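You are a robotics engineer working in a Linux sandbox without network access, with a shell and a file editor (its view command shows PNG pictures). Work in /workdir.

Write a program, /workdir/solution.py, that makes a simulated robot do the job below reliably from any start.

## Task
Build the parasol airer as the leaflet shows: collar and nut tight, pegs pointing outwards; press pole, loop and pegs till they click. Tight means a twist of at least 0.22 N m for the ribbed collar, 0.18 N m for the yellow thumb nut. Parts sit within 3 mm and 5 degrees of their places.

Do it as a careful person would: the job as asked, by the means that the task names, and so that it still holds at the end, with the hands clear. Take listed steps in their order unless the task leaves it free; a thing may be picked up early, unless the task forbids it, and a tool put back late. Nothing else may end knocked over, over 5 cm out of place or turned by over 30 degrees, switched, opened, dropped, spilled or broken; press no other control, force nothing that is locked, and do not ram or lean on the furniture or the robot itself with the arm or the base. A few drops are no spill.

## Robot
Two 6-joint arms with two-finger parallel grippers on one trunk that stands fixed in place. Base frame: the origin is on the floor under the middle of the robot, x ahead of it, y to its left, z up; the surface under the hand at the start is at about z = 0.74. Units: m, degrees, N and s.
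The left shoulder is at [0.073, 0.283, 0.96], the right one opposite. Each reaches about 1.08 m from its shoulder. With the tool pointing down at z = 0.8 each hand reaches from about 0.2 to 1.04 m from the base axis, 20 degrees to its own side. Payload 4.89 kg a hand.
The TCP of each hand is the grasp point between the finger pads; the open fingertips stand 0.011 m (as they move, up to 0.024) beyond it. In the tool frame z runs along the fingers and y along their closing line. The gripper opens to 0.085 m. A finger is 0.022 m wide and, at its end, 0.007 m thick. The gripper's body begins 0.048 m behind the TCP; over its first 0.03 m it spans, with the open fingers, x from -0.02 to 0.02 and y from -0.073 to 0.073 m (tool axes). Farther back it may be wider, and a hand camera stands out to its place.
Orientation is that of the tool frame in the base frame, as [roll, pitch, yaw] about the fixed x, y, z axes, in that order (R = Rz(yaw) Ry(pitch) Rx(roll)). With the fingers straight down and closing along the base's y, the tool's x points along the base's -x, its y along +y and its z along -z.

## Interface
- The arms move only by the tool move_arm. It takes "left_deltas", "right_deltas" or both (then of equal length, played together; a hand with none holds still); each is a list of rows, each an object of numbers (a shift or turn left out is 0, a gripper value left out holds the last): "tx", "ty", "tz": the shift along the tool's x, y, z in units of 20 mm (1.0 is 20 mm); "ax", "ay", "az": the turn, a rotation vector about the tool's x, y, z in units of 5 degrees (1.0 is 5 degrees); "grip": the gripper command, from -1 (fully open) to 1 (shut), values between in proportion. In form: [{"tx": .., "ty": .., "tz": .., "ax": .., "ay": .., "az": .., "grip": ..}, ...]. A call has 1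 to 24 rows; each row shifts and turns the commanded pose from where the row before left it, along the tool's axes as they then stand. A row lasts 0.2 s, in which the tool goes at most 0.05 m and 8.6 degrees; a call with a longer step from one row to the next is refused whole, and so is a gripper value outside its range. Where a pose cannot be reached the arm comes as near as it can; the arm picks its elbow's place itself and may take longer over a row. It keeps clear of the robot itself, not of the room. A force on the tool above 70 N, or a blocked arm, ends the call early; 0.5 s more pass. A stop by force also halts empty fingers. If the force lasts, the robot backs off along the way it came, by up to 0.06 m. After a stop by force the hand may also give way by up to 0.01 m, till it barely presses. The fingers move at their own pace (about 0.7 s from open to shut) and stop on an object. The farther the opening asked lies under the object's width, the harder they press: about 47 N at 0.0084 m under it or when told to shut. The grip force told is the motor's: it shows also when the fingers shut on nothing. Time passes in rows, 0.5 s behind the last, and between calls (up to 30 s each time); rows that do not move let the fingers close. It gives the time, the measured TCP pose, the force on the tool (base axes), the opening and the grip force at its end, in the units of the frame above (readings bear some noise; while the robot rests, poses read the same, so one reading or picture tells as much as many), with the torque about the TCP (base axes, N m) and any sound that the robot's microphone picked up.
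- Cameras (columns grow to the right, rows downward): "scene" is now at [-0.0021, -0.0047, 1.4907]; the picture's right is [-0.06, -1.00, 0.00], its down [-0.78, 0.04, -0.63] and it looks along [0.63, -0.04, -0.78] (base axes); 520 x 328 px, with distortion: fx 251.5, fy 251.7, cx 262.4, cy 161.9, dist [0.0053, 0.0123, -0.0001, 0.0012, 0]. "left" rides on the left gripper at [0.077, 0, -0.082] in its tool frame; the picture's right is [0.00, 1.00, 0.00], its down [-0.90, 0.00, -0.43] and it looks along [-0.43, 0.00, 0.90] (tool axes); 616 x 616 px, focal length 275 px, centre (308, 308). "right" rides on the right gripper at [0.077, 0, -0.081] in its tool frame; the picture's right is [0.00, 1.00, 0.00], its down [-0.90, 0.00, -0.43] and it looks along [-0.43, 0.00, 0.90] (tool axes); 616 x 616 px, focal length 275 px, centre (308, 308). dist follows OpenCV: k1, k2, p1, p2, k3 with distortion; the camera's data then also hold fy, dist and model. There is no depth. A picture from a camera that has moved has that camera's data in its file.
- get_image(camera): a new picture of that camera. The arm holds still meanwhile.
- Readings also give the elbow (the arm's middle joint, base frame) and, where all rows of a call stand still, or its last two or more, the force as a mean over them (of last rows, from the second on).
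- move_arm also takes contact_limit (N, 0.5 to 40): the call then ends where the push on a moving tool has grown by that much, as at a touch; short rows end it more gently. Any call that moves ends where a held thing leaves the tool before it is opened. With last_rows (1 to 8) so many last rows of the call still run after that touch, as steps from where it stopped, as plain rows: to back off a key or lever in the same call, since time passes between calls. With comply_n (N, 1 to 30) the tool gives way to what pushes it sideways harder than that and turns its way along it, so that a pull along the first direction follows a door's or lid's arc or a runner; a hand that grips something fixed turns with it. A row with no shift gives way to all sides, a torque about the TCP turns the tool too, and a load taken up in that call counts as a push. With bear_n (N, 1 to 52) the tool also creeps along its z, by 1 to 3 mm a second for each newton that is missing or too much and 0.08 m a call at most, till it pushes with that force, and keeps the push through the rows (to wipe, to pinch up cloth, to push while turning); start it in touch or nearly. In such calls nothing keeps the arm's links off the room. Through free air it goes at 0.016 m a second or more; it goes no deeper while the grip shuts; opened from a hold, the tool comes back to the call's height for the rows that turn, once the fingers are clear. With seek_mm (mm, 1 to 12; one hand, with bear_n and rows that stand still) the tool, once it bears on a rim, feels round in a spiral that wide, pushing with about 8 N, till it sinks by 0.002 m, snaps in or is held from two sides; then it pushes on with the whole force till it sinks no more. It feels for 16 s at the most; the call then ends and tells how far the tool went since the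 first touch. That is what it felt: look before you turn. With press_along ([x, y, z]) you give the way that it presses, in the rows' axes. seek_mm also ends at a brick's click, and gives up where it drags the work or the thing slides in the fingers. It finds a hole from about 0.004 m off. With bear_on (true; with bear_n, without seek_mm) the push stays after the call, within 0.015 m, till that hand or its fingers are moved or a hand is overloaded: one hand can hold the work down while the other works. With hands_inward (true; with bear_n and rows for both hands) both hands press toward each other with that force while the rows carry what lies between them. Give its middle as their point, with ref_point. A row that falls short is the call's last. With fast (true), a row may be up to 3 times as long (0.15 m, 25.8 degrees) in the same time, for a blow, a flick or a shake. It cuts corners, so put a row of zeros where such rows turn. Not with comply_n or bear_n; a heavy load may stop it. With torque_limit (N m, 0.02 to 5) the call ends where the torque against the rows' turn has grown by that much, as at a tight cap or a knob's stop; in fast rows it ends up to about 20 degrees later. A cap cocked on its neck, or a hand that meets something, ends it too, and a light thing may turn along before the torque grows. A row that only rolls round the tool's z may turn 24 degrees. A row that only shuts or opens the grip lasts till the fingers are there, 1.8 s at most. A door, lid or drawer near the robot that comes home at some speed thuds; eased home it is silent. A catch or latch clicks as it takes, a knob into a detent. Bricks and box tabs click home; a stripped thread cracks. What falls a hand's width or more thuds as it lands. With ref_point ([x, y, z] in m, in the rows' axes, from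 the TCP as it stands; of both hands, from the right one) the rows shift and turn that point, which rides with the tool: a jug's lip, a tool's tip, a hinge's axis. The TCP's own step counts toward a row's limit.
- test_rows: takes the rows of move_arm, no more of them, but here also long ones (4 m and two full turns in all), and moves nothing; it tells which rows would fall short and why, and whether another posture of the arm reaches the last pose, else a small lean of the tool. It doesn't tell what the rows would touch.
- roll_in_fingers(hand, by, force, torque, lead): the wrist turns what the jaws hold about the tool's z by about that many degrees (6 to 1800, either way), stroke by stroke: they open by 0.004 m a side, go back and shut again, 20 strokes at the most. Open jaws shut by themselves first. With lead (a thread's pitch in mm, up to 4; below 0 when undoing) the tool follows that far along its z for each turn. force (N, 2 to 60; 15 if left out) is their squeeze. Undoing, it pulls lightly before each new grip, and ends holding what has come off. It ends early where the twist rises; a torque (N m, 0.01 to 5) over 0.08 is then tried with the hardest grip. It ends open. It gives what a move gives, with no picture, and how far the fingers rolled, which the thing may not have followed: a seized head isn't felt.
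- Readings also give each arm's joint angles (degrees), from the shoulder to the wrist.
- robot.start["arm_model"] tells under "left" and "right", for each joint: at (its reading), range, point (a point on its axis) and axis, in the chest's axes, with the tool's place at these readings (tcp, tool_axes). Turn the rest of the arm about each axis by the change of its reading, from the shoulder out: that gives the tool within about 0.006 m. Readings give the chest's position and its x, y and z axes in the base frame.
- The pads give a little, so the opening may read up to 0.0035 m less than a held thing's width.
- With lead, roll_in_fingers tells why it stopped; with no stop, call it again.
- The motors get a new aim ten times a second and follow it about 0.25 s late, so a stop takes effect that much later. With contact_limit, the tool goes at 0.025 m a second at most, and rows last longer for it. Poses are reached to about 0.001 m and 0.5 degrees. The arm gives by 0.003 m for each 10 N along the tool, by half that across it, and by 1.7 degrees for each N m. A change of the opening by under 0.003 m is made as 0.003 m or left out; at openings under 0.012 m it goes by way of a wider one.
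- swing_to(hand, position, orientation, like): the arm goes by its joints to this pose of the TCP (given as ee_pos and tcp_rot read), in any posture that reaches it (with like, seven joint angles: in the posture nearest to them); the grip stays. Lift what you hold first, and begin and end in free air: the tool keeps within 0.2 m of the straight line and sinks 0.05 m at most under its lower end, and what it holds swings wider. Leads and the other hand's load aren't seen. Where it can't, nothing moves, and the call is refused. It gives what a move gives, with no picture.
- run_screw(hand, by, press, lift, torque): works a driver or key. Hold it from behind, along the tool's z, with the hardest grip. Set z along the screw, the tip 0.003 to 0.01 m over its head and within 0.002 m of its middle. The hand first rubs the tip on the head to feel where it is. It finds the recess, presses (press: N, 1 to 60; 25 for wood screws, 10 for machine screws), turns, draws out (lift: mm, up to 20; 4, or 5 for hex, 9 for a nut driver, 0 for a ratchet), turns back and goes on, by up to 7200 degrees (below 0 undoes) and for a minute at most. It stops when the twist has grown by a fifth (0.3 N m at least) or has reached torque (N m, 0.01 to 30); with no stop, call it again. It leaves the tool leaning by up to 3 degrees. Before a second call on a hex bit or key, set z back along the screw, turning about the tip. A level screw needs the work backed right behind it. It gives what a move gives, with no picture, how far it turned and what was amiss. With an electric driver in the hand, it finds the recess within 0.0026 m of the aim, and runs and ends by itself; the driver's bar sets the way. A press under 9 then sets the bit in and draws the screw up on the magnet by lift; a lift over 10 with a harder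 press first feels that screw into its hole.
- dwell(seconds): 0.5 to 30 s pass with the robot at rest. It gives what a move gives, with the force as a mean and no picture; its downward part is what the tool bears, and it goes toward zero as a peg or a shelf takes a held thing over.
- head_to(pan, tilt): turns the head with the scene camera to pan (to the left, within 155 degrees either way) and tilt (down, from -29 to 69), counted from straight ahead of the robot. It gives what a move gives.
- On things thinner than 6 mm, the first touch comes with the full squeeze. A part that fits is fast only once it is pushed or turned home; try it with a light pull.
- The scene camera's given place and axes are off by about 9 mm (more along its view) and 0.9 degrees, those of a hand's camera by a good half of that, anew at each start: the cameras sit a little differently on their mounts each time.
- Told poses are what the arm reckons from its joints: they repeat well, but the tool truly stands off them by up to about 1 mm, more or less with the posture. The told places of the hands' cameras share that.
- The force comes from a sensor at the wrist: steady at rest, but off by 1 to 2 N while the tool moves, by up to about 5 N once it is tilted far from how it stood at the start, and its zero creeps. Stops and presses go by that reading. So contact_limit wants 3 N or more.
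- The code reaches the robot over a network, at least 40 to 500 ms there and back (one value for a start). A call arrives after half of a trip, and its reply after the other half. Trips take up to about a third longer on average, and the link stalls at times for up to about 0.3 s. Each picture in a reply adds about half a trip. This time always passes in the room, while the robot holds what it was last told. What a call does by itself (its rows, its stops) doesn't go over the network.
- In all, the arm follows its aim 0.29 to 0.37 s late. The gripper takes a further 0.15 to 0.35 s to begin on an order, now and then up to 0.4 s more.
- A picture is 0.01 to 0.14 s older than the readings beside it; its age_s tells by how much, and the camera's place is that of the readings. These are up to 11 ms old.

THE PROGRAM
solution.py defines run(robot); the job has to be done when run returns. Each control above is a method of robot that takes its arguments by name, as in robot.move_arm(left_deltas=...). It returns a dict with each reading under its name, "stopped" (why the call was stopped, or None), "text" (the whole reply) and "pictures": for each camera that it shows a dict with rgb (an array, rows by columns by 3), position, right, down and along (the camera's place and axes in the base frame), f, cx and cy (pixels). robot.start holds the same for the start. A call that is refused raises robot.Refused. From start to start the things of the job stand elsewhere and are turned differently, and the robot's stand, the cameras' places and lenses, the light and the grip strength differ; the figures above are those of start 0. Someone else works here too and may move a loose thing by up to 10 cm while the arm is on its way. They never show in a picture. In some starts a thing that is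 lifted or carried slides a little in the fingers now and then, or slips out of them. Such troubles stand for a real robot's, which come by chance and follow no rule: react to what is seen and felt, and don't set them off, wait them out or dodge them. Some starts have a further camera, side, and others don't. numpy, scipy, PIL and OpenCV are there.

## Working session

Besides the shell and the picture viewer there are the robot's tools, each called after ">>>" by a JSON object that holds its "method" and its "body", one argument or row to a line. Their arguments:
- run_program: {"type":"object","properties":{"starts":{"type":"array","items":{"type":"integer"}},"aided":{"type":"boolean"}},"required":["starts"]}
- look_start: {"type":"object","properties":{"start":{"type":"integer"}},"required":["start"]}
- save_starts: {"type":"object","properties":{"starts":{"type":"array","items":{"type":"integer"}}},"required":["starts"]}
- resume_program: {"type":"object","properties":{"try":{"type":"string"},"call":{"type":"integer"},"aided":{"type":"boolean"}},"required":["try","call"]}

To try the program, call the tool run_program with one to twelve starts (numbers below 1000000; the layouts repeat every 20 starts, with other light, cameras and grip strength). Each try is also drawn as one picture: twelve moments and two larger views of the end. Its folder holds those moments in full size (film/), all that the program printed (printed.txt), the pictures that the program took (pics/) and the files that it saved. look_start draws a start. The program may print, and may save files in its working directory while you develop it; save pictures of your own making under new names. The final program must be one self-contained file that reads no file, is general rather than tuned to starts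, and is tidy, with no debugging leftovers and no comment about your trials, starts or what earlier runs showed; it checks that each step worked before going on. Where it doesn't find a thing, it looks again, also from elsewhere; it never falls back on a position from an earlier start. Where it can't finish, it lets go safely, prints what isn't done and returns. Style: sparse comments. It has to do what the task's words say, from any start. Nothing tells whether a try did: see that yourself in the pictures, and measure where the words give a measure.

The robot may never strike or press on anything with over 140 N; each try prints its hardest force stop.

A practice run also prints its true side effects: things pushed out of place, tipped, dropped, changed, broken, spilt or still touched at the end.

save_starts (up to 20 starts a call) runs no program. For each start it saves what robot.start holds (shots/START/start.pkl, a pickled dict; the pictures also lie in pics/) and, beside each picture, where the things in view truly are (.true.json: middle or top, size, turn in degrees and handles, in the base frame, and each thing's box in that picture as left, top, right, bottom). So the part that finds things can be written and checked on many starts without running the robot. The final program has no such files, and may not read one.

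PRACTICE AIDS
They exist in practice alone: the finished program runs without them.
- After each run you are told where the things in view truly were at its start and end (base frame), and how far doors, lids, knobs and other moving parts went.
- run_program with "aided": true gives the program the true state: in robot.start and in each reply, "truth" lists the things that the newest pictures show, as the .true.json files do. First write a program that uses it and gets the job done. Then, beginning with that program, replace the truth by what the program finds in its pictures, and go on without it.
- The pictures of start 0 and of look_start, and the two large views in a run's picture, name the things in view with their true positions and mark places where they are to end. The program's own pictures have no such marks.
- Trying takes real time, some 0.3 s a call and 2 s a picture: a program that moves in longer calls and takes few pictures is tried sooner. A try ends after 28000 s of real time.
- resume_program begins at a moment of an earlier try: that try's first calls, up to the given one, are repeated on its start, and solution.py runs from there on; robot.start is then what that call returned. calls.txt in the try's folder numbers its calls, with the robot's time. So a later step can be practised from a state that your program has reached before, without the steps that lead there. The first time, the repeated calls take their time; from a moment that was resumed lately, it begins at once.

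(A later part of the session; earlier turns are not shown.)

```bash
cd /workdir/dev; cat mB_build.py
```

```text
from mA_carry import *


# ---------------------------------------------------------------- putting the airer together

def up(mm):
    return shift(0, 0, mm * MM)


class Joint:
    """How a part goes onto its host: its seat and the turns that are alike; the heights over the seat (mm) at which it
    is surely on, first meets the host, and is held to look; and the spot on the host to look at, with its radius."""

    def __init__(self, host, seat, step, on, lead, hover, mark, near):
        self.host, self.seat, self.step, self.on, self.lead, self.hover = host, seat, step, on, lead, hover
        self.mark, self.near = np.array(mark) * MM, near * MM


JOINTS = dict(
    dish=Joint('foot', up(17.5), 15, 6, 30, 45, (0, 0, 47), 80),
    gasket=Joint('foot', up(21.3), 15, 26, 26, 40, (0, 0, 47), 30),
    collar=Joint('foot', up(26), 15, 11, 21, 35, (0, 0, 47), 30),
    pole=Joint('foot', up(17.5) @ turn(Z, 30), 60, 6, 30, 44, (0, 0, 47), 23),
    hub=Joint('pole', up(136.3), 60, 5, 24, 78, (0, 0, 165), 50),
    arm=Joint('hub', up(22.2) @ shift(0.01925, 0, 0), 60, 7, 17, 28, (0, 0, 22), 40),
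    disc=Joint('pole', up(171), 15, 6, 35, 45, (0, 0, 185), 42),
    nut=Joint('pole', up(180.2), 15, 12, 26, 36, (0, 0, 190), 33),
    loop=Joint('pole', up(197.6), 60, 4.5, 8.5, 22, (0, 0, 195), 33),
    peg=Joint('arm', up(11.5) @ shift(0.108, 0, 0), 360, 7.5, 9.5, 22, (108, 0, 12), 35))
CLICKS = dict(pole=(0, 0, 0.2055), loop=(0, 0, 0.0468), peg=(0.002, 0, 0.012))  # where to press each
THREADS = dict(collar=(2, 0.38), nut=(1.25, 0.32))  # pitch in mm, twist in N m
THREAD_START = 6.2  # mm over the seat


class Place(Thing):
    """A part as it is to sit on its host."""

    def __init__(self, kind, pose, host):
        super().__init__(kind, pose)
        self.host, self.hover, self.cost = host, JOINTS[kind].hover * MM, 0.0


class Airer(Handling):
    def fitted(self, *kinds):
        return [t for t in self.built if t.kind in kinds]

    def places(self, kind):
        """The free places for a kind of part; those that would overhang the racks cost most."""
        joint = JOINTS[kind]
        places = [Place(kind, host.pose @ turn(Z, spin) @ joint.seat, host) for host in self.fitted(joint.host) for spin in range(0, 360, joint.step)]
        for place in places:
            place.cost = 5 * (place.middle - self.built[0].middle) @ (-0.4, 1, 0) + 0.7 if KIT[kind] > 1 else 0
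        return [place for place in places if all(norm(t.middle - place.middle) > 0.03 for t in self.fitted(kind))]

    def hover(self, hold, seat):
        """Holds the part over its seat on the host and looks at both; returns the place as it is seen."""
        hand, host, joint = hold.hand, hold.part.host, JOINTS[hold.part.kind]
        self.make_room(hand, hold.tool)
        over, mark = up(joint.hover) @ host.pose @ seat @ inv(hand.load.pose), apply(host.pose, joint.mark)
        room, views = self.room(hand), []
        peeks = (up(10) @ shift(unit(over[:3, :3] @ way * (1, 1, 0)) * 0.035) @ over for way in (-X, Y, -Y))
        for pose in [T for T in peeks if Route(hand, room, hand.gap, hand.load).gaps(T).min() > 0.006][:1] + [over]:
            self.travel(hand, pose, room=room)
            views.append(self.snap(hand))
        self.spot = mark
        held = self.see_load(hand, views[-1], self.things())
        for view in views:
            view.blockers += hand.held(view.pose @ inv(hand.mount))
        group = [host] if held.kind == 'peg' else [t for t in self.built if t.kind not in ('arm', 'peg')]
        spread = slack((1.5, 1.5, 0.5), (0.2, 0.2, dict(pole=8, hub=2.5, arm=2.5, peg=2.5).get(held.kind, 0.1)))
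        seen = best_fit(views, host.carrying(group), spread, self.things(*group), mark, near=joint.near)
        for mm in (4, 8):
            if seen.support < 0.55:
                wide = slack((mm, mm, 0.5), (0.2, 0.2, 3))
                seen = clearly_better(best_fit(views, host.carrying(group), wide, self.things(*group), mark, near=joint.near, searches=3), seen)
        log('goal', difference(host.pose, seen.pose, self.board.pose, mark), '%.2f %.0f' % (seen.support, seen.seen))
        if seen.support < (0.36 if held.kind == 'peg' else 0.25):
            self.checked.discard('nut')
            raise Trouble(f'the {host.kind} is not where it was')
        move = np.r_[apply(seen.pose, joint.mark) - mark, log_rot(seen.pose @ inv(host.pose))] * (1, 1, 0, 0, 0, 1)
        self.move_built(displaced(move, mark), group if held.kind == 'peg' else self.built)
        draw(self, 'hover_' + held.kind, views[0], [t for t in group if norm(t.middle - mark) < 0.1], box=(*views[0].project(mark), 90))
        return host.pose @ seat

    def height(self, hand, goal):
        return (hand.held()[0].pose[2, 3] - goal[2, 3]) / MM

    def drift(self, hand, goal):
        return (hand.held()[0].pose - goal)[:3, 3] * (1, 1, 0)

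    def lower(self, hand, goal):
        """Lowers the part onto its place until it bears on something."""
        T, joint = goal @ inv(hand.load.pose), JOINTS[hand.load.kind]
        self.line(hand, up(joint.hover - 5) @ T, step=0.01)
        heights = [joint.hover - 5]
        while heights[-1] > -5:
            heights.append(heights[-1] - (2 if heights[-1] < joint.lead + 3 else 4))
        self.play({hand: [up(z) @ T for z in heights[1:]]}, contact_limit=7)

    def bear(self, hand, poses, **options):
        self.play({hand: poses}, bear_n=10, press_along=(-hand.aim[2, :3]).tolist(), **options)

    def press(self, hand, seat, stall=48, most=48):
        """Pushes straight down, harder step by step, until there is a click; seat is the tool's height there, and the
        push ends at the stall force while the tool is well above it."""
        start, free = hand.aim, hand.force[2]
        for depth in range(3, 39, 3):
            height = hand.pose[2, 3] - seat
            if self.clicked or hand.force[2] - free > (stall if height > 0.0045 else most) or height < -0.007:
                break
            if self.play({hand: [up(1.5 - depth) @ start, up(-depth) @ start]})['stopped']:
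                break
        self.rest(hand)

    def is_on(self, hand, goal):
        log('height %.1f' % self.height(hand, goal), v1(self.drift(hand, goal)[:2], 1000))
        return self.clicked or self.height(hand, goal) < JOINTS[hand.load.kind].on

    def feel_on(self, hand, goal, reach):
        """Feels for the place with a part that bears on its rim."""
        kind = hand.load.kind
        self.bear(hand, [hand.aim] * 3)
        if not self.is_on(hand, goal):
            self.bear(hand, [hand.aim] * 2, seek_mm=reach)
        if not self.is_on(hand, goal) and kind in ('pole', 'hub', 'arm'):
            self.bear(hand, [about(turn(Z, a), goal[:3, 3]) @ hand.aim for a in (2, 4, 6, 3, 0, -2, -4, -6, -3, 0)])
        if self.is_on(hand, goal) and kind not in CLICKS:
            self.line(hand, up(-3 - max(self.height(hand, goal), 0)) @ hand.aim, step=0.002, contact_limit=7)

    def press_peg(self, hand, goal, reach, stall):
        """Finds the pin with a peg and presses it on; says whether it is down on it."""
        if not self.clicked and (not self.is_on(hand, goal) or reach > 3):
            before = self.height(hand, goal)
            self.bear(hand, [hand.aim] * 2, seek_mm=reach)
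            stall = 30 if self.height(hand, goal) < before - 2 else stall
            if not self.clicked and self.height(hand, goal) < 2.5 and norm(self.drift(hand, goal)) > 0.005:
                return False
        self.press(hand, (goal @ inv(hand.load.pose))[2, 3], stall, 36)
        if self.clicked:
            return True
        held = self.see_load(hand, self.snap(hand), self.things(), 2)
        return self.height(hand, goal) < 3 and angle(held.pose[:3, 2], Z) < 8

    def insert(self, hold):
        """Brings the held part onto its place, feeling for it if need be; returns its pose there."""
        hand, kind = hold.hand, hold.part.kind
        seat, self.clicked = inv(hold.part.host.pose) @ hold.part.pose, False
        for reach, stall in ((2.5, 17), (4, 23), (5, 30)):
            goal = self.hover(hold, seat)
            if kind == 'gasket':
                T, hand.load = goal @ inv(hand.load.pose), None
                self.line(hand, up(14) @ T, step=0.004, contact_limit=7)
                return goal
            self.lower(hand, goal)
            if kind != 'peg' and not self.is_on(hand, goal):
                self.feel_on(hand, goal, reach)
            if kind in ('pole', 'loop') and self.is_on(hand, goal):
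                self.press(hand, (goal @ inv(hand.load.pose))[2, 3], stall)
                if not self.clicked:
                    self.see_load(hand, self.snap(hand), self.things(), 2)
            if self.press_peg(hand, goal, reach, stall) if kind == 'peg' else self.is_on(hand, goal):
                dragged = shift(self.drift(hand, goal) * (norm(self.drift(hand, goal)) > 0.005))
                self.move_built(dragged, self.built)
                return dragged @ up(THREAD_START if kind in THREADS else 0) @ goal
            self.line(hand, up(JOINTS[kind].hover - self.height(hand, goal)) @ hand.pose, step=0.008)
        raise Trouble(f'the {kind} does not go onto its place')

    def count_in(self, thing, clicked):
        thing.home = clicked if thing.kind in CLICKS else thing.kind not in ('gasket', *THREADS)
        self.built.append(thing)

    def add(self, holds):
        hold = self.fetch(holds)
        with self.trying(hold) as hand:
            thing = Thing(hold.part.kind, self.insert(hold))
        self.count_in(thing, self.clicked)
        self.back_off(hand, hold.opening)
        if not self.clicked and thing.kind != 'gasket' and not self.sits(thing, [self.snap(hand)]):
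            self.confirm(thing)

    def confirm(self, thing):
        if not self.sits(thing, self.views_of(thing.middle, CLOSE_VIEWS, 0.2, 3)):
            self.built.remove(thing)
            self.spot = thing.middle
            raise Trouble(f'the {thing.kind} did not stay in its place')

    def sits(self, thing, views):
        """Whether the views show a part where it was put; a peg may have swung aside with its arm."""
        play = 3 if thing.kind == 'peg' else 1
        turns = (1, 2.5, 2) if thing.kind == 'arm' else (1, 1, dict(nut=12, hub=3).get(thing.kind, 1))
        seen = best_fit(views, thing, slack((play, play, 1), turns, thing.pose), self.things(thing), thing.pose[:3, 3])
        log('after', thing.kind, difference(thing.pose, seen.pose, thing.pose, thing.pose[:3, 3]), '%.2f %.0f' % (seen.support, seen.seen))
        draw(self, 'after_' + thing.kind, views[0], [seen]) if views else None
        return seen.support > 0.35 and norm((seen.pose - thing.pose)[:3, 3] / (play, play, 1)) < 0.004 and angle(seen.pose[:3, 2], Z) < 7

    def reach(self, thing, grasps, plays):
        """Brings open fingers about a part of the airer."""
        room, self.spot = Room(self.things(thing), self.board), thing.middle
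        holds = [Hold(hand, g, thing, room, plays, g.cost + 2 * norm(hand.pose[:3, 3] - thing.middle)) for hand in self.hands for g in grasps]
        for hold in best_holds(self.wary(holds), 1):
            with self.trying(hold) as hand:
                self.come_to(hold)
                self.approach(hand, hold.tool)
            return hold
        raise Trouble(f'the {thing.kind} is out of reach')

    def send_home(self, thing):
        self.spot = thing.middle
        if thing.kind == 'gasket':
            self.push_gasket(thing)
        elif thing.kind in THREADS:
            self.tighten(thing)
        else:
            self.push_top(thing)
        thing.home = True

    def push_gasket(self, gasket):
        """Slides the gasket down the foot's boss with the fingertips, across it and across again."""
        hand, gap = self.right, 0.046
        for yaw in (90, 0):
            T = pointing_down(gasket.pose[:3, 3] + (4.7 * MM + fingertip(gap)) * Z, yaw)
            self.make_room(hand, T)
            self.travel(hand, up(34) @ T, gap)
            self.line(hand, up(-18) @ T, step=0.003, contact_limit=35)
            height = (hand.pose[2, 3] - T[2, 3]) / MM
            log('gasket at %.1f' % height)
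            self.line(hand, up(34) @ T, step=0.012)
        if height < -3:
            self.built.remove(gasket)
        if abs(height) > 3:
            raise Trouble('the gasket does not lie on the dish')

    def push_top(self, thing):
        """Presses a part that has not clicked yet with shut fingertips."""
        hold = self.reach(thing, pinches([np.array(CLICKS[thing.kind]) / MM + 5 * Z], Y, 0, (0,), spins=range(0, 180, 45)), (0,))
        self.clicked = False
        self.press(hold.hand, hold.tool[2, 3] - 0.005)
        self.back_off(hold.hand)
        if not self.clicked:
            self.confirm(thing)
            print(f'The {thing.kind} sits in its place and was pressed hard, but no click was heard.')

    def tighten(self, thing):
        pitch, twist = THREADS[thing.kind]
        joint, width = JOINTS[thing.kind], FITTING[thing.kind][0].width
        seat = (self.fitted(joint.host)[0].pose @ joint.seat)[2, 3]
        hold = self.reach(thing, across(width / MM, 2 * thing.shape.middle[2] / MM, (2.5,), 30), (14, 10))
        hand = hold.hand

        def roll(degrees, torque):
            reply = self.call('roll_in_fingers', hand=hand.name, by=degrees, lead=pitch * np.sign(degrees), torque=torque, force=20)
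            self.rest(hand)
            turns = np.sign(degrees) * abs(float(re.search(r'fingers rolled: (\S+)', reply['text'])[1])) / 360
            thing.pose[2, 3] = max(thing.pose[2, 3] - turns * pitch * MM, seat)
            return 'stopped' in reply['text']
        snug = any(roll(1500, 0.07) for _ in range(6))
        if snug and thing.pose[2, 3] > seat + 0.003:  # too early: the thread may be crossed
            roll(-400, 0.5)
            snug = any(roll(1500, 0.07) for _ in range(6))
        tight = snug and self.wring(hand, twist, width, hold.opening)
        log('tight', tight, '%.1f' % ((thing.pose[2, 3] - seat) / MM))
        self.back_off(hand, hold.opening)
        if not tight:
            self.confirm(thing)
            raise Trouble(f'the {thing.kind} is not tight')
        early, thing.pose[2, 3] = thing.pose[2, 3] > seat + 0.003, seat
        if early:
            self.confirm(thing)

    def wring(self, hand, twist, width, opening):
        """Turns on in small steps until the wrist feels the twist; says whether it did."""
        for _ in range(4):
            self.line(hand, hand.aim @ turn(Z, min(hand.arm.solve(hand.aim)['roll'] - 20, 0)))
            free = hand.moment[2]
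            self.grip(hand, 0)
            if abs(hand.gap - width) > 0.006:
                break
            while hand.arm.solve(hand.aim)['roll'] > -150:
                felt = hand.moment[2] - free
                log('twist %.2f' % felt)
                if felt > twist:
                    return True
                self.play({hand: [hand.aim @ turn(Z, np.clip((twist - felt) / 0.08, 1.5, 4))]})
            self.grip(hand, opening)
        return False

    def see_arms(self):
        """Measures how the arms stand; returns by how many degrees each one that is there is off its place."""
        hub, arms = self.fitted('hub')[0], self.fitted('arm')
        views, errors = self.views_of(apply(hub.pose, 0.03 * Z), ((-60, 12), (60, 12), (0, 12), *CLOSE_VIEWS), 0.2, 2), {}
        if len(views) < 2:
            raise Trouble('the arms cannot be seen')
        top = self.fitted('arm', 'peg')
        star = best_fit(views, hub.carrying(top), slack((1, 1, 0.1), (0.01, 0.01, 6)), self.things(hub, *top), limit=80)
        log('star', difference(hub.pose, star.pose, self.board.pose, hub.middle), '%.2f' % star.support)
        self.move_built(star.pose @ inv(hub.pose), self.built if apart(star.pose, hub.pose)[1] > 7 else top)
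        for arm in arms:
            pegs = [t for t in self.fitted('peg') if norm(t.pose[:3, 3] - apply(arm.pose, 0.108 * X)) < 0.03]
            seen = best_fit(views, arm, slack((0.5, 0.8, 0.4), (0.1, 0.4 if self.fitted('nut') else 2, 3), arm.pose), self.things(arm, *pegs), arm.pose[:3, 3])
            if seen.support > 0.3:
                self.move_built(seen.pose @ inv(arm.pose), [arm, *pegs])
                errors[arm] = wrap(heading(apply(inv(hub.pose), arm.middle)), 60), wrap(heading(hub.pose[:3, :3].T @ arm.pose[:3, 0]), 60)
            log('arm', rel(self, arm.pose), '%.2f' % seen.support, np.array(errors.get(arm, 0)))
        draw(self, 'arms', views[0], arms)
        return errors

    def straighten_arms(self):
        """Sets right the arms that the nut has dragged round, by closing the fingers lightly where each should stand."""
        hub = self.fitted('hub')[0]
        for _ in range(3):
            crooked = [arm for arm, (off, skew) in self.see_arms().items() if abs(off) > 1.7 or abs(skew) > 3]
            for arm in crooked:
                spin = 60 * np.round(heading(apply(inv(hub.pose), arm.middle)) / 60)
                pegs = [t for t in self.fitted('peg') if norm(t.pose[:3, 3] - apply(arm.pose, 0.108 * X)) < 0.03]
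                self.move_built(hub.pose @ turn(Z, spin) @ JOINTS['arm'].seat @ inv(arm.pose), [arm, *pegs])
                hand = self.reach(arm, pinches([(80, 0, 5.75)], Y, 10, (4,), TILTS), (40, 30)).hand
                place = hand.aim
                self.grip(hand, 0.0105)
                for _ in range(4):
                    lag = (place - hand.pose)[:3, 3] * (1, 1, 0)
                    if norm(lag) > 0.6 * MM:
                        self.play({hand: [shift(0.8 * lag) @ hand.aim] * 2})
                self.rest(hand)
                self.back_off(hand, 0.03)
            if not crooked:
                return
```

```bash
cd /workdir/dev; cat m8_grasp.py; cat mC_job.py
```

```text
from m7_survey import *


# ---------------------------------------------------------------- ways to hold the parts

class Grasp:
    """The tool's pose in a part's axes, the part's width there, and what speaks against holding it so."""

    def __init__(self, pose, width, cost, clear=None):
        self.pose, self.width, self.cost, self.clear = pose, width, cost, clear

    def spares(self, shape):
        """Whether the pads alone touch the part."""
        if self.clear is None:
            P = apply(inv(self.pose), shape.points)
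            self.clear = min(gripper(min(self.width + gap, OPEN)).distance(P).min() for gap in (0.005, 0.016)) > 1.5 * MM
        return self.clear


def pinches(points, closing, width, depths, tilts=(0,), spins=(0,), cost=lambda point, tilt, camera: 0):
    """Grasps from above whose fingertips pass a point by a depth (mm), the approach tilted about the closing line."""
    grasps = []
    for point, tilt, depth, side, spin in itertools.product(points, tilts, depths, (1, -1), spins):
        z = rotvec(closing * np.radians(tilt)) @ -Z
        pose = axes(z, side * closing, np.array(point) * MM + z * (depth * MM - fingertip(width * MM)))
        grasps.append(Grasp(turn(Z, spin) @ pose, width * MM, 0.15 * depths.index(depth) + cost(point, tilt, pose[:3, 0]), True))
    return grasps


def across(width, height, depths, step=15):
    return pinches([(0, 0, height / 2)], Y, width, depths, spins=range(0, 180, step))


TILTS = (0, 20, -20, 40, -40)
FITTING = dict(
    dish=pinches([(0, 69.4, 12)], Y, 3.6, (6, 3), spins=range(0, 360, 15)),
    gasket=across(57.4, 4.7, (4.5, 1.2)), collar=across(58.5, 15.8, (5, 2)), hub=across(57.4, 22.2, (3, 0), 10),
    disc=across(57, 8.8, (3.4, 2)), nut=across(31.5, 14, (4.5, 2)),
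    pole=pinches([(0, 0, z) for z in (60, 75, 90, 105)], X, 16, (6, 3, 0), (45, -45, 55, -55), (0, 60, 120),
                 lambda point, tilt, camera: abs(point[2] - 100) / 40),
    arm=pinches([(x, 0, 5.75) for x in range(14, 95, 8)], Y, 10, (7, 4, 2), TILTS,
                cost=lambda point, tilt, camera: abs(point[0] - 18) / 40 + abs(tilt) / 60 + 0.8 * (camera[0] > 0)),
    peg=pinches([(3, 0, 6)], Y, 13.6, (4.5, 3), TILTS, cost=lambda point, tilt, camera: abs(tilt) / 60 + 0.5 * (camera[0] > 0)),
    loop=pinches([(0, 0, 29.5)], Y, 5.8, (12, 8, 4), TILTS[:3], cost=lambda point, tilt, camera: abs(tilt) / 15))


def found_grasps(thing):
    """Grasps on a part as it lies, wherever two opposite faces of it can meet the pads."""
    shape, upward, grasps = thing.shape, thing.pose[2, :3], []
    spins = (0, 90) if thing.kind in ('arm', 'peg') else (0, 60, 120) if thing.kind == 'pole' else range(0, 180, 30)
    for face, skew, tilt in itertools.product([Z] + [turn(Z, spin)[:3, 0] for spin in spins], (0, 13, -13, 26, -26), TILTS + (55, -55)):
        level = unit(cross(face, upward))
        closing = rotvec(level * np.radians(skew)) @ face
        if abs(face @ upward) > 0.9 or abs(closing @ upward) > 0.6:
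            continue
        widest = 0.018 if thing.kind == 'peg' and abs(face[1]) > 0.5 else 0.078
        T = axes(rotvec(closing * np.radians(tilt)) @ cross(closing, level), closing)
        Q = np.column_stack([shape.points @ T[:3, :3], shape.skin[:, 3:] @ face, shape.points @ face])
        for x in np.arange(Q[:, 0].min() - 0.001, Q[:, 0].max() + 0.001, max(0.003, np.ptp(Q[:, 0]) / 22)):
            slab = Q[np.abs(Q[:, 0] - x) < 0.012]
            for tip in slab[:, 2].min() + np.array([5, 7.5, 10, 13, 17]) * MM:
                outer = slab[slab[:, 2] < tip + 0.5 * MM]
                q = outer[(outer[:, 2] < tip - 2.2 * MM) & (np.abs(outer[:, 0] - x) < 0.009)]
                if len(q) < 4 or np.ptp(q[:, 4]) < np.ptp(outer[:, 4]) - 0.3 * MM:
                    continue
                low, high = outer[:, 1].min(), outer[:, 1].max()
                a, b = q[(q[:, 1] < low + 1.3 * MM) & (q[:, 3] < -0.85), 0], q[(q[:, 1] > high - 1.3 * MM) & (q[:, 3] > 0.85), 0]
                touch, width = min(len(a), len(b)) * shape.spacing ** 2, high - low
                if touch > 15 and 0.003 < width < widest and max(a.min(), b.min()) < min(a.max(), b.max()) + 0.1 * width:
                    pose = T @ shift(x, (low + high) / 2, tip - fingertip(width))
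                    cost = (skew / 15) ** 2 + max(0, 1 - touch / 110) + ((np.r_[a, b].mean() - x) / 0.007) ** 2 + 0.8 * (width > 0.07)
                    grasps += [Grasp(pose @ turn(Z, side), width, cost) for side in (0, 180)]
    return grasps


def touches(thing, direction):
    """Shut fingertips set beside a part as it lies, to push it in a direction."""
    T = axes(Z, cross(Z, direction), apply(thing.pose, thing.shape.points.mean(0)))
    P, grasps = apply(inv(T) @ thing.pose, thing.shape.points), []
    for yaw, lean, offset in itertools.product(range(0, 360, 45), (0, 20, -20), (0, 6, -6, 14, -14, 28, -28)):
        pose = pointing_down((0, offset * MM, 0), yaw, lean) @ shift(0, 0, -fingertip(0))
        G = apply(pose, gripper(0).points)
        rise = P[:, 2].min() + 2.5 * MM - G[:, 2].min()
        G = G[G[:, 2] + rise < max(P[:, 2].max(), P[:, 2].min() + 6 * MM)]
        met = P[(P[:, 1] > G[:, 1].min()) & (P[:, 1] < G[:, 1].max())]
        if len(met) and np.ptp(met[:, 1]) > 4 * MM:
            first = met[met[:, 0] < met[:, 0].min() + 1.5 * MM].mean(0)
            cost = abs(first[1]) / 0.015 + abs(first[1] - offset * MM) / 0.01 + abs(lean) / 40
            grasps.append(Grasp(inv(thing.pose) @ T @ shift(first[0] - G[:, 0].max() - RUN_UP, 0, rise) @ pose, 0, cost, True))
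    return grasps


BACK_OFF, RUN_UP = 0.05, 0.005
PLAY_IN, PLAY_OUT = (16, 11, 7), (10, 6)


def awkwardness(hand, T):
    q = hand.arm.posture(T)
    if q is None:
        return np.inf
    return (angle(T[:3, 2], -Z) / 50) ** 2 + 0.3 * (q['roll'] / 150) ** 4 + 0.3 * ((q['bend'] - 90) / 60) ** 4 + 0.5 * (q['pitch'] / 100) ** 4


class Hold:
    """A hand with a grasp on a part that is at a pose in a room; its opening is known once it has been checked."""

    def __init__(self, hand, grasp, part, room, plays, cost=0.0, rise=0.0):
        self.hand, self.grasp, self.part, self.room, self.plays, self.rise = hand, grasp, part, room, plays, rise
        self.tool, self.opening, self.way_out, self.checked = part.pose @ grasp.pose, None, None, False
        self.cost = cost + awkwardness(hand, self.tool)

    def check(self):
        """Finds the widest opening that leaves room about the fingers, and adds a cost for tightness."""
        if not self.checked:
            self.checked, best = True, np.inf
            shut = self.room.clearance(self.hand, self.tool, self.grasp.width) if self.grasp.spares(self.part.shape) else 0
            if self.rise and shut > 0.7 * MM:
                shut = min(shut, *(self.room.clearance(self.hand, shift(0, 0, self.rise * k) @ self.tool, self.grasp.width) for k in (0.5, 1)))
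            for k, play in enumerate(self.plays):
                gap, least = min(self.grasp.width + play * MM, OPEN), shut
                for back in (0, 0.012, 0.03, BACK_OFF):
                    if least > 0.7 * MM:
                        least = min(least, self.room.clearance(self.hand, self.tool @ shift(0, 0, -back), gap))
                cost = 0.3 * k + 0.3 * max(0, 3 - least / MM)
                if least > 0.7 * MM and cost < best:
                    self.opening, best = gap, cost
                if best <= 0.3 * (k + 1):
                    break
            self.cost += best
        return self.cost < np.inf

    def load(self):
        return self.part.at(inv(self.grasp.pose))

    def lift(self):
        """The pose to which the part is raised straight, before it is carried off."""
        if self.rise:
            return shift(0, 0, self.rise) @ self.tool
        T, need = self.tool, min(self.room.clearance(self.hand, self.tool, self.grasp.width), 0.003)
        for k in range(1, 9):
            higher = shift(0, 0, 0.004 * k) @ self.tool
            if self.room.clearance(self.hand, higher, self.grasp.width) < need:
                break
            T = higher
        return T

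    def is_reachable(self):
        """Whether the hand can get there and away again."""
        self.way_out = (Route(self.hand, self.room, self.opening, None).leads_out(self.tool @ shift(0, 0, -BACK_OFF))
                        and Route(self.hand, self.room, self.grasp.width, self.load()).leads_out(self.lift()))
        if not self.way_out:
            self.cost = np.inf
        return self.cost < np.inf


def best_holds(holds, count, patience=200):
    good = []
    for hold in sorted((h for h in holds if h.cost < np.inf), key=lambda h: h.cost)[:patience]:
        if len(good) >= count and hold.cost > sorted(h.cost for h in good)[count - 1]:
            break
        if hold.check():
            good.append(hold)
    return sorted(good, key=lambda h: h.cost)[:count]


def first_reachable(holds):
    return next((hold for hold in best_holds(holds, 6) if hold.is_reachable()), None)


def pick_holds(hands, thing, room, grasps):
    centre = thing.shape.points.mean(0)
    grasps = [g for g in grasps if g.clear is not False and thing.pose[2, :3] @ g.pose[:3, 2] < -0.4]
    grasps = [g for g in grasps if not room.surely_blocks(thing.pose @ g.pose, min(g.width + 0.007, OPEN))]
    return [Hold(hand, g, thing, room, PLAY_IN, g.cost + 3 * max(0, -hand.side * thing.middle[1] - 0.05) + 8 * norm(g.pose[:3, 3] - centre))
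            for hand in hands for g in grasps]


def grips_agree(giving, taking, spare=0.014):
    """Whether a second hand can come to its grasp and the first can let go, without touching each other."""
    if angle(giving.pose[:3, 2], taking.pose[:3, 2]) < 60:
        return False
    bodies = [Thing('hand', giving.pose, shape) for shape in (gripper(giving.width + spare), gripper(giving.width), CAMERA_HOUSING)]
    for back, shape in itertools.product((0, 0.025), (gripper(taking.width + spare), gripper(taking.width), CAMERA_HOUSING)):
        P = apply(taking.pose @ shift(0, 0, -back), shape.points[::3])
        if min(body.distance(P).min() for body in bodies) < 0.005:
            return False
    return True


def meetings(giver, giving, taker, taking, spots):
    """Poses of a part in the air for passing it from hand to hand, the easiest first."""
    across = (giving.pose[:3, 2] - taking.pose[:3, 2]) * taker.side
    middle = (giving.pose[:3, 3] + taking.pose[:3, 3]) / 2
    down = giving.pose[:3, 2] + taking.pose[:3, 2] + 1e-3 * giving.pose[:3, 0]
    found, level = [], axes(-Z, Y) @ inv(axes(down, across, middle))
    for yaw, spin in itertools.product((0, 25, -25, 50, -50), range(0, 360, 20)):
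        turned = turn(Z, yaw) @ turn(Y, spin) @ level
        if max(turned[2, :3] @ g.pose[:3, 2] for g in (giving, taking)) < 0.1:
            for cost, spot in spots:
                part = shift(spot) @ turned
                found.append((cost + awkwardness(giver, part @ giving.pose) + awkwardness(taker, part @ taking.pose), part))
    return [pair for pair in sorted(found, key=lambda pair: pair[0]) if pair[0] < np.inf]
from mB_build import *


# ---------------------------------------------------------------- the job

ORDER = ('dish', 'gasket', 'collar', 'pole', 'hub', 'arm', 'disc', 'nut', 'loop', 'peg')


class Job(Airer):
    def __init__(self, robot):
        super().__init__(robot)
        self.asides, self.troubled = 0, False

    def canopy(self, kind):
        """The arms, or the pegs, as they will stand in the end."""
        seat = JOINTS['arm'].seat @ (JOINTS['peg'].seat if kind == 'peg' else np.eye(4))
        return [Thing(kind, self.fitted('hub')[0].pose @ turn(Z, spin) @ seat) for spin in range(0, 360, 60)]

    def will_be_covered(self, thing, kind):
        """Whether the arms, or the pegs, will make a loose part harder to take."""
        if kind not in thing.covered:
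            gone = [t for t in self.loose if ORDER.index(t.kind) <= ORDER.index(thing.kind)]
            thing.covered[kind] = (norm((thing.middle - self.built[0].middle)[:2]) < 0.33 and
                                   self.hardship(thing, self.canopy(kind), gone) > min(self.hardship(thing, [], gone) + 0.6, 5))
        return thing.covered[kind]

    def nudge(self, thing, limit=np.inf, without=()):
        """Pushes a thing to where it is easier to take; says whether it did."""
        low = apply(inv(self.board.pose) @ thing.pose, thing.shape.hull)[:, 2].min() < 0.03
        touch = low and self.asides <= 24 and self.pushing(thing, limit, without)
        if touch:
            self.asides += 1
            self.push(*touch)
            self.look_again(thing.middle)
        return bool(touch)

    def carry_out(self, holds):
        """Fits a part or lays it aside, unless its grasp is so poor that a push is better."""
        pick = holds[0]
        if pick.cost > 2.4 and pick.grasp not in FITTING[pick.part.kind] and self.nudge(pick.part, pick.cost - 0.7):
            return
        if isinstance(holds[-1].part, Place):
            self.add(holds)
        else:
            self.asides += 1
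            self.lay_down(self.fetch(holds))
            self.look_again(self.spot)

    def remove(self, thing, kind, depth=2):
        """Fits a loose thing if its turn has come, else lays it aside, clears its way or pushes it out; says whether it did."""
        holds = (thing.kind == kind and self.plan([thing], self.places(kind))) or (self.asides <= 24 and self.aside(thing))
        if holds:
            self.carry_out(holds)
            return True
        return self.asides <= 24 and (
            (depth > 0 and any(self.remove(other, kind, depth - 1) for other in self.blockers(thing)))
            or self.nudge(thing, without=self.loose)
            or (depth > 0 and any(self.remove(other, kind, 0) for other in self.neighbours(thing)[:3])))

    def adopt(self, things):
        """Counts one of the things as fitted if it is seen to sit in a free place; says whether one does."""
        for thing, place in itertools.product(things, self.places(things[0].kind)):
            off = (thing.pose - place.pose)[:3, 3]
            if norm(off[:2]) < (0.011 if thing.kind == 'peg' else 0.003) and abs(off[2]) < min(JOINTS[thing.kind].on, 8) * MM and apart(thing.pose, place.pose)[1] < 9:
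                self.loose.remove(thing)
                self.count_in(Thing(thing.kind, shift(off * Z) @ place.pose if thing.kind in THREADS else place.pose), False)
                return True
        return False

    def step(self, kind):
        """Fits one part of a kind, or moves one thing to that end."""
        if not any(t.kind == kind and is_sure(t) for t in self.loose):
            self.search([kind])
        things = [t for t in self.loose if t.kind == kind]
        things = [t for t in things if is_sure(t)] or things
        if not things:
            raise Missing(f'no {kind} is to be seen')
        if self.adopt(things):
            return
        if KIT[kind] > 1:
            urgent = [t for t in self.loose if self.will_be_covered(t, kind)]
            urgent.sort(key=lambda t: (t.kind == kind, norm(t.middle - self.built[0].middle)))
            log('urgent', [(t.kind, v1(t.middle - self.board.pose[:3, 3], 1000, 0)) for t in urgent])
            if any(self.remove(thing, kind) for thing in urgent):
                return
        holds = self.plan(things, self.places(kind))
        if holds:
            self.carry_out(holds)
        elif not any(self.remove(thing, kind) for thing in things):
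            self.spot = things[0].middle
            raise Trouble(f'there is no way to take the {kind}')

    def check_arms(self):
        seen = self.see_arms()
        for arm in self.fitted('arm'):
            if arm not in seen:
                self.confirm(arm)

    def work(self):
        """Does the next piece of the job; says whether there was one."""
        for kind in ORDER:
            for thing in [t for t in self.fitted(kind) if not t.home]:
                self.send_home(thing)
                return True
            if len(self.fitted(kind)) < KIT[kind]:
                self.checked.discard(kind)
                self.step(kind)
                return True
            if kind in ('arm', 'nut', 'peg') and kind not in self.checked:
                self.check_arms() if kind == 'arm' else self.straighten_arms()
                self.checked.add(kind)
                return True
        return False

    def recover(self):
        for spot in self.free_hands():
            if spot is not None:
                self.look_again(spot, 0.26 if norm((spot - self.built[0].middle)[:2]) < 0.2 else 0.1)
        self.search([kind for kind in KIT if KIT[kind] > sum(t.kind == kind for t in self.built + self.loose)])

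    def build(self):
        troubles, best = 0, 0
        with contextlib.suppress(Trouble):
            self.search(('arm', 'peg'))
        while troubles < 12:
            try:
                checkpoint(self, '%03d' % self.robot.n)
                if self.troubled:
                    self.recover()
                    self.troubled = False
                if not self.work():
                    return
            except Exception as trouble:
                print(f'Hitch: {trouble}')
                log('TROUBLE', repr(trouble), '' if isinstance(trouble, Trouble) else traceback.format_exc()[-700:])
                self.troubled, done = True, sum(t.home for t in self.built)
                troubles, best = getattr(trouble, 'weight', 1) + (0 if done > best else troubles), max(best, done)

    def leave(self):
        for tidy in (self.free_hands, lambda: self.make_room(self.left), lambda: self.make_room(self.right)):
            with contextlib.suppress(Trouble):
                tidy()
        for kind in ORDER:
            short = KIT[kind] - sum(t.home for t in self.fitted(kind))
            if short:
                print(f'Not done: {kind} ({short} of {KIT[kind]})')
```

```bash
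cd /workdir/dev; cat m9_handle.py mA_carry.py
```

```text
from m8_grasp import *


# ---------------------------------------------------------------- planning how to take a part

def cheapest(options):
    return sorted((o for o in options if o[0] < np.inf), key=lambda o: o[0])


def varied(holds):
    """The best few of the holds at each place on the part."""
    places = {}
    for hold in holds:
        places.setdefault(tuple(np.round(hold.grasp.pose[:3, 3] / 0.02)), []).append(hold)
    return [hold for group in places.values() for hold in best_holds(group, 2, 20)]


class Planner(Survey):
    def wary(self, holds):
        """Adds a cost to holds that are like one that has failed."""
        for hold, (hand, tool) in itertools.product(holds, self.failed):
            if hold.hand is hand and norm(hold.tool[:3, 3] - tool[:3, 3]) < 0.008 and np.abs(hold.tool - tool).max() < 0.25:
                hold.cost += 1.2
        return holds

    def picks(self, thing, also=(), without=(), fitting=False):
        thing.grasps = thing.grasps or ([] if fitting else found_grasps(thing))
        room = Room(self.things(thing, *without) + list(also), self.board)
        return self.wary(pick_holds(self.hands, thing, room, FITTING[thing.kind] + ([] if fitting or thing.kind == 'dish' else thing.grasps)))

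    def fits(self, goals):
        room = Room(self.things(), self.board)
        return self.wary([Hold(hand, g, goal, room, PLAY_OUT, g.cost + goal.cost, goal.hover)
                          for hand in self.hands for goal in goals for g in FITTING[goal.kind]])

    def plan(self, things, goals):
        """The holds in turn that bring one of the things to one of the goals most easily, or None."""
        fitting, fits, others = [p for thing in things for p in self.picks(thing, fitting=True)], self.fits(goals), None
        for _ in range(6):
            cost, way = self.direct(fitting, fits)
            if cost > 4.5:
                others = others or [self.picks(thing) for thing in things]
                good = [p for holds in others for hand in self.hands for p in varied([h for h in holds if h.hand is hand])]
                way = self.passed(good, fits, cost) or way
            if way is None or (way[0].is_reachable() and way[-1].is_reachable()):
                return way
        return None

    def direct(self, picks, fits):
        alike, best = {}, (np.inf, None)
        for f in fits:
            alike.setdefault((f.hand, f.grasp), []).append(f)
        for cost, p, f in cheapest((p.cost + f.cost, p, f) for p in picks for f in alike.get((p.hand, p.grasp), ()))[:1500]:
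            if cost > best[0]:
                break
            if p.check() and f.check():
                best = min(best, (p.cost + f.cost + apart(p.tool, f.tool)[1] / 900, [p, f]), key=lambda way: way[0])
        return best

    def passed(self, picks, fits, limit=np.inf):
        """The best way that passes the part from one hand to the other, if it costs less than limit."""
        best, agree, met = None, {}, {}
        for cost, p, f in cheapest((p.cost + f.cost + 1.5, p, f) for p in picks for f in fits if f.hand is not p.hand)[:8000]:
            if cost > limit or len(met) > 25:
                break
            if (p.grasp, f.grasp) not in agree:
                agree[p.grasp, f.grasp] = grips_agree(p.grasp, f.grasp)
            if agree[p.grasp, f.grasp] and f.check() and p.cost + f.cost + 1.5 < limit:
                if (p, f.grasp) not in met:
                    met[p, f.grasp] = self.meeting(p, f)
                if met[p, f.grasp]:
                    best, limit = [p, *met[p, f.grasp], f], p.cost + f.cost + 1.5
        return best

    def meeting(self, giving, taking):
        room = giving.room
        spots = [(4 * z + 0.3 * (y < 0), apply(self.board.pose, (-0.06, y, z))) for y in (0.24, -0.24) for z in (0.1, 0.15, 0.2, 0.27)]
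        for _, pose in meetings(giving.hand, giving.grasp, taking.hand, taking.grasp, spots)[:80]:
            give, take = holds = [Hold(h.hand, h.grasp, giving.part.at(pose), room, ()) for h in (giving, taking)]
            if any(np.abs(h.tool - tool).max() < 0.03 for h in holds for _, tool in self.failed):
                continue
            if room.gap_to(give.part) > 0.015 and all(room.clearance(h.hand, h.tool @ shift(0, 0, -back), h.grasp.width + 0.014) > 0.012
                                                      for h in holds for back in (0, BACK_OFF)):
                a, b = give.hand.links(give.tool), take.hand.links(take.tool)
                if np.min(norm(a[:, None, :3] - b[:, :3]) - a[:, None, 3] - b[:, 3]) > 0.04:
                    give.opening, take.opening = (h.grasp.width + 0.014 for h in holds)
                    return holds
        return None

    def resting_place(self, hand, grasp, thing):
        """A hold that lays a part down where there is most room about it."""
        room = Room(self.things(thing), self.board)
        spots = apply(self.board.pose, lifted(np.mgrid[-0.15:0.08:0.02, -0.34:0.35:0.02].reshape(2, -1).T, 0))
        flat = cKDTree(room.points[::5, :2])
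        space = np.minimum(flat.query(spots[:, :2])[0], norm(spots - self.built[0].pose[:3, 3]) - 0.19)
        space = np.minimum(space, 0.07) - [0.03 * any(h.arm.posture(pointing_down(p + (0.04, 0, 0.06))) is None for h in self.hands) for p in spots]
        rests, odds = resting(thing.shape)
        hanging = frame((pointing_down((0, 0, 0)) @ inv(grasp.pose))[:3, :3]) @ shift(-thing.shape.middle)
        lowest = apply(hanging, np.vstack([thing.shape.hull, apply(grasp.pose, gripper(grasp.width).hull)]))[:, 2].min()
        ways = [(0.01 * angle(T[2, :3], thing.pose[2, :3]), T) for T in rests[odds > 0.04]] + [(3, shift(0, 0, -lowest) @ hanging)]
        carry, holds = norm((spots - thing.middle)[:, :2]), []
        carry[carry < 0.1] = 1
        best = np.argsort(0.02 * norm(spots[:, :2] - (0.3, 0)) + 0.025 * carry - space)[:12:2]
        for k, (cost, T), yaw in itertools.product(best, ways, range(0, 360, 30)):
            part = thing.at(shift(spots[k] + 2 * MM * Z) @ turn(Z, yaw) @ T)
            if part.pose[2, :3] @ grasp.pose[:3, 2] < -0.4:
                P = apply(part.pose, part.shape.points[::40])[:, :2]
                near, under = flat.query(P)[0].min(), max(0.2 - norm(P - self.built[0].pose[:2, 3]).min(), 0)
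                if near > 0.008:
                    holds.append(Hold(hand, grasp, part, room, PLAY_IN, cost + carry[k] + 20 * under - 40 * min(near, 0.05)))
        return first_reachable(self.wary(holds))

    def aside(self, thing):
        """The holds that take a thing and lay it down elsewhere, or None."""
        for pick in best_holds(self.picks(thing), 6):
            lay = pick.is_reachable() and self.resting_place(pick.hand, pick.grasp, thing)
            if lay:
                return [pick, lay]
        return None

    def hardship(self, thing, also, without):
        costs = [hold.cost for hold in best_holds(self.picks(thing, also, without), 6)]
        return np.mean(costs + [6] * (6 - len(costs)))

    def pushing(self, thing, limit, without):
        """A touch beside a thing and the shift that pushes it to where its hardship is least and under limit, or None."""
        whole, room = Room(self.things(), self.board), Room(self.things(thing), self.board)
        need, options = min(room.gap_to(thing.at(shift(MM * Z) @ thing.pose)), 0) - 0.5 * MM, []
        along = heading(thing.pose[:3, np.argmax(np.ptp(thing.shape.hull, axis=0))])
        for direction in lifted(circle(1, 12, along), 0):
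            grasps = [g for g in touches(thing, direction) if not whole.surely_blocks(thing.pose @ g.pose, 0)]
            holds = best_holds(self.wary([Hold(hand, g, thing, whole, (0,), g.cost) for hand in self.hands for g in grasps]), 10, 60)
            for steps in range(1, 17):
                way = 0.008 * steps * direction
                moved = thing.at(shift(way) @ thing.pose)
                holds = [h for h in holds if room.clearance(h.hand, shift(way + RUN_UP * direction) @ h.tool, 0) > 1.5 * MM]
                if (not holds or room.gap_to(moved.at(shift(MM * Z) @ moved.pose)) < need
                        or self.board.distance(np.array([moved.middle, thing.middle])) @ (1, -1) > 0.01):
                    break
                if steps in (2, 4, 7, 11, 16):
                    moved.grasps = thing.grasps
                    hardship = self.hardship(moved, [], [thing, *without])
                    if hardship < limit:
                        options.append((hardship + holds[0].cost / 3 + steps / 20 + self.random.random() / 2, holds, way))
        return next(((hold, way) for _, holds, way in cheapest(options) for hold in holds[:3]
                     if all(Route(hold.hand, room, 0, None).leads_out(shift(k * way) @ hold.tool @ shift(0, 0, -BACK_OFF)) for k in (0, 1))), None)

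    def neighbours(self, thing):
        return sorted((t for t in self.loose if t is not thing and norm(t.middle - thing.middle) < 0.17),
                      key=lambda t: t.distance(apply(thing.pose, thing.shape.points[::9])).min())

    def blockers(self, thing):
        """The loose things that keep the fingers from a thing."""
        near = self.neighbours(thing)
        hold = near and first_reachable(self.picks(thing, without=near))
        if not hold:
            return []
        poses = [hold.tool @ shift(0, 0, -back) for back in (0, 0.02, BACK_OFF)] + [hold.lift()]
        return [t for t in near if any(Room([t], self.board).clearance(hold.hand, T, hold.opening) < 0.7 * MM for T in poses)] or near[:2]
from m9_handle import *


# ---------------------------------------------------------------- picking, passing and laying down

class Handling(Planner):
    @contextlib.contextmanager
    def trying(self, hold):
        """Remembers a hold with which something went wrong."""
        try:
            yield hold.hand
        except Trouble:
            self.failed.append((hold.hand, hold.tool))
            raise

    def back_off(self, hand, gap=None):
        if gap is not None:
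            hand.load = None
            self.grip(hand, gap)
        self.line(hand, hand.pose @ shift(0, 0, -BACK_OFF))

    def close_lightly(self, hand, gap):
        """Closes till the pads just touch, since squeezed rubber folds and drops; says whether they do."""
        width = 0
        for _ in range(12):
            self.grip(hand, gap)
            if hand.squeeze < 1.3 and hand.gap < width + 0.25 * MM:
                return True
            if hand.squeeze < 1.3:
                gap -= 0.35 * MM
            else:
                width, gap = hand.gap, gap + (0.3 * hand.squeeze - 0.2) * MM
            self.grip(hand, gap + 0.005)
        return False

    def close_on(self, hold):
        hand, kind = hold.hand, hold.part.kind
        closed = self.close_lightly(hand, hold.grasp.width - 1.6 * MM) if kind == 'gasket' else self.grip(hand, 0)
        if not closed or not max(0.002, hold.grasp.width - 0.007) < hand.gap < hold.grasp.width + 0.005:
            self.back_off(hand, hold.opening)
            raise Trouble(f'the fingers did not close on the {kind}')
        hand.load = hold.load()

    def approach(self, hand, T):
        """Goes to a grasp from behind, feeling for what may be in the way."""
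        poses = self.track(hand, [T @ shift(0, 0, -0.018)], 0.012, 8) + [T @ shift(0, 0, -k * 0.003) for k in range(5, -1, -1)]
        if self.play({hand: poses}, contact_limit=10)['stopped'] and apart(hand.pose, T)[0] > 0.003:
            self.back_off(hand)
            raise Trouble('the fingers met something on their way in')

    def come_to(self, hold):
        ready = hold.tool @ shift(0, 0, -BACK_OFF)
        self.make_room(hold.hand, hold.tool, ready)
        self.travel(hold.hand, ready, hold.opening)

    def pick(self, hold):
        thing, self.spot = hold.part, hold.part.middle
        with self.trying(hold) as hand:
            self.come_to(hold)
            view, others = self.snap(hand), self.things(thing)
            seen = fit([view], thing, slack((1.5, 1.5, 0.3), (1, 1, 3)), others)
            log('pre', thing.kind, difference(thing.pose, seen.pose, self.board.pose, thing.middle), '%.2f %.0f' % (seen.support, seen.seen))
            draw(self, 'pre_' + thing.kind, view, [seen])
            contact = apply(hold.tool, fingertip(hold.grasp.width) * Z)
            change = apply(seen.pose @ inv(thing.pose), contact) - contact
            if seen.seen > 40 and (seen.support < 0.33 or norm(change) > 0.004 or apart(seen.pose, thing.pose)[1] > 8):
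                thing.merit = 0
                raise Trouble(f'the {thing.kind} is not where it was')
            self.approach(hand, shift(change) @ hold.tool)
            self.close_on(hold)
            self.loose.remove(thing)
            way = [shift(change) @ T for T in hold.way_out]
            on_airer = thing.middle[2] > self.board.pose[2, 3] + 0.14
            if self.line(hand, *way, step=0.008, contact_limit=32 if on_airer else 12)['stopped']:
                self.line(hand, shift(change + 2 * MM * Z) @ hold.tool, step=0.008, contact_limit=8)
                self.back_off(hand, hold.opening)
                raise Trouble(f'the {thing.kind} is caught on something')

    def see_load(self, hand, view, others=(), doubt=1):
        """The held part as the hand's own camera shows it."""
        held, pivot = hand.held()[0], apply(hand.pose, (fingertip(hand.gap) - 0.007) * Z)
        spread = slack((1.5, 0.4, 1), (1.5, 3, 1.5), hand.pose) * doubt
        seen = best_fit([view], held, spread, others, pivot)
        if seen.support < 0.5:
            seen = clearly_better(best_fit([view], held, 3 * spread, others, pivot, searches=3), seen)
        log('held', held.kind, difference(held.pose, seen.pose, hand.pose, pivot), '%.2f %.0f' % (seen.support, seen.seen))
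        draw(self, 'held_' + held.kind, view, [seen])
        if hand.gap < 0.002 or (seen.seen > 40 and seen.support < (0.33 if held.kind == 'gasket' else 0.25)):
            raise Trouble(f'the {held.kind} is not held as it was')
        hand.load = seen.at(inv(hand.pose) @ seen.pose)
        return seen

    def hand_over(self, give, take):
        with self.trying(give) as giver:
            self.make_room(giver, give.tool)
            self.travel(giver, give.tool)
            self.spot = give.part.middle
        seen = self.see_load(giver, self.snap(giver), doubt=1.5)
        with self.trying(take) as taker:
            room, grasp, views = self.room(taker), seen.pose @ take.grasp.pose, []
            sides = (grasp @ turn(axis, side) @ shift(0, 0, -0.07) for side in (28, -28, 15, -15) for axis in (X, Y))
            for pose in [T for T in sides if room.clearance(taker, T, take.opening) > 0.01][:1] + [grasp @ shift(0, 0, -0.04)]:
                self.travel(taker, pose, take.opening, room)
                views.append(self.snap(taker))
            again = best_fit(views, seen, slack(2.5, 2.5, grasp), pivot=grasp[:3, 3])
            log('taker sees', len(views), difference(seen.pose, again.pose, taker.pose, grasp[:3, 3]), '%.2f' % again.support)
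            draw(self, 'take0', views[0], [again]), draw(self, 'take', views[-1], [again])
            if again.support < 0.3:
                raise Trouble(f'the {seen.kind} is not held out as it should be')
            self.approach(taker, again.pose @ take.grasp.pose)
            self.close_on(take)
        self.back_off(giver, give.opening)

    def fetch(self, holds):
        log('plan', holds[0].part.kind, rel(self, holds[0].part.pose), ' | '.join('%s %.2f w%.0f o%.0f %s' % (h.hand.name, h.cost, h.grasp.width * 1000, h.opening * 1000, rel(self, h.tool)) for h in holds))
        self.pick(holds[0])
        if len(holds) > 2:
            self.hand_over(*holds[1:3])
        return holds[-1]

    def lay_down(self, hold):
        with self.trying(hold) as hand:
            self.make_room(hand, hold.tool)
            self.travel(hand, hold.lift())
            self.spot = hold.part.middle
            self.line(hand, shift(0, 0, -MM) @ hold.tool, step=0.006, contact_limit=5)
        self.back_off(hand, hold.opening)
        hold.part.merit = 0.5
        self.loose.append(hold.part)

    def push(self, hold, way):
        log('push', hold.part.kind, rel(self, hold.part.pose), v1(way, 1000), hold.hand.name, rel(self, hold.tool))
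        self.spot = hold.part.middle
        with self.trying(hold) as hand:
            self.come_to(hold)
            self.approach(hand, hold.tool)
            self.line(hand, shift(way + RUN_UP * unit(way)) @ hold.tool, step=0.006, contact_limit=8)
            way = np.clip((hand.pose - hold.tool)[:3, 3] @ unit(way) - RUN_UP, 0, None) * unit(way)
            self.line(hand, shift(way) @ hold.tool)
            self.back_off(hand)
        hold.part.pose = shift(way) @ hold.part.pose

    def put_away(self, hand):
        hold = self.resting_place(hand, Grasp(inv(hand.load.pose), hand.gap, 0, True), hand.held()[0])
        if hold:
            self.lay_down(hold)

    def put_down_here(self, hand):
        held = hand.held()[0]
        drop, self.spot = apply(held.pose, held.shape.hull)[:, 2].min() - self.board.pose[2, 3], held.middle
        self.line(hand, shift(0, 0, -max(drop, MM)) @ hand.aim, step=0.006, contact_limit=5)
        self.back_off(hand, min(hand.gap + 0.008, OPEN))

    def free_hands(self):
        """Lays down what the hands still hold; returns the spots where things may now lie."""
        spots = [self.spot]
        for hand, put in itertools.product(self.hands, (self.put_away, self.put_away, self.put_down_here)):
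            if hand.load and (hand.gap < 0.002 or (hand.squeeze < 10 and hand.load.kind != 'gasket')):
                hand.load = None
            if hand.load:
                with contextlib.suppress(Trouble):
                    put(hand)
                spots += [] if self.spot is spots[-1] else [self.spot]
        return spots[::-1]
```

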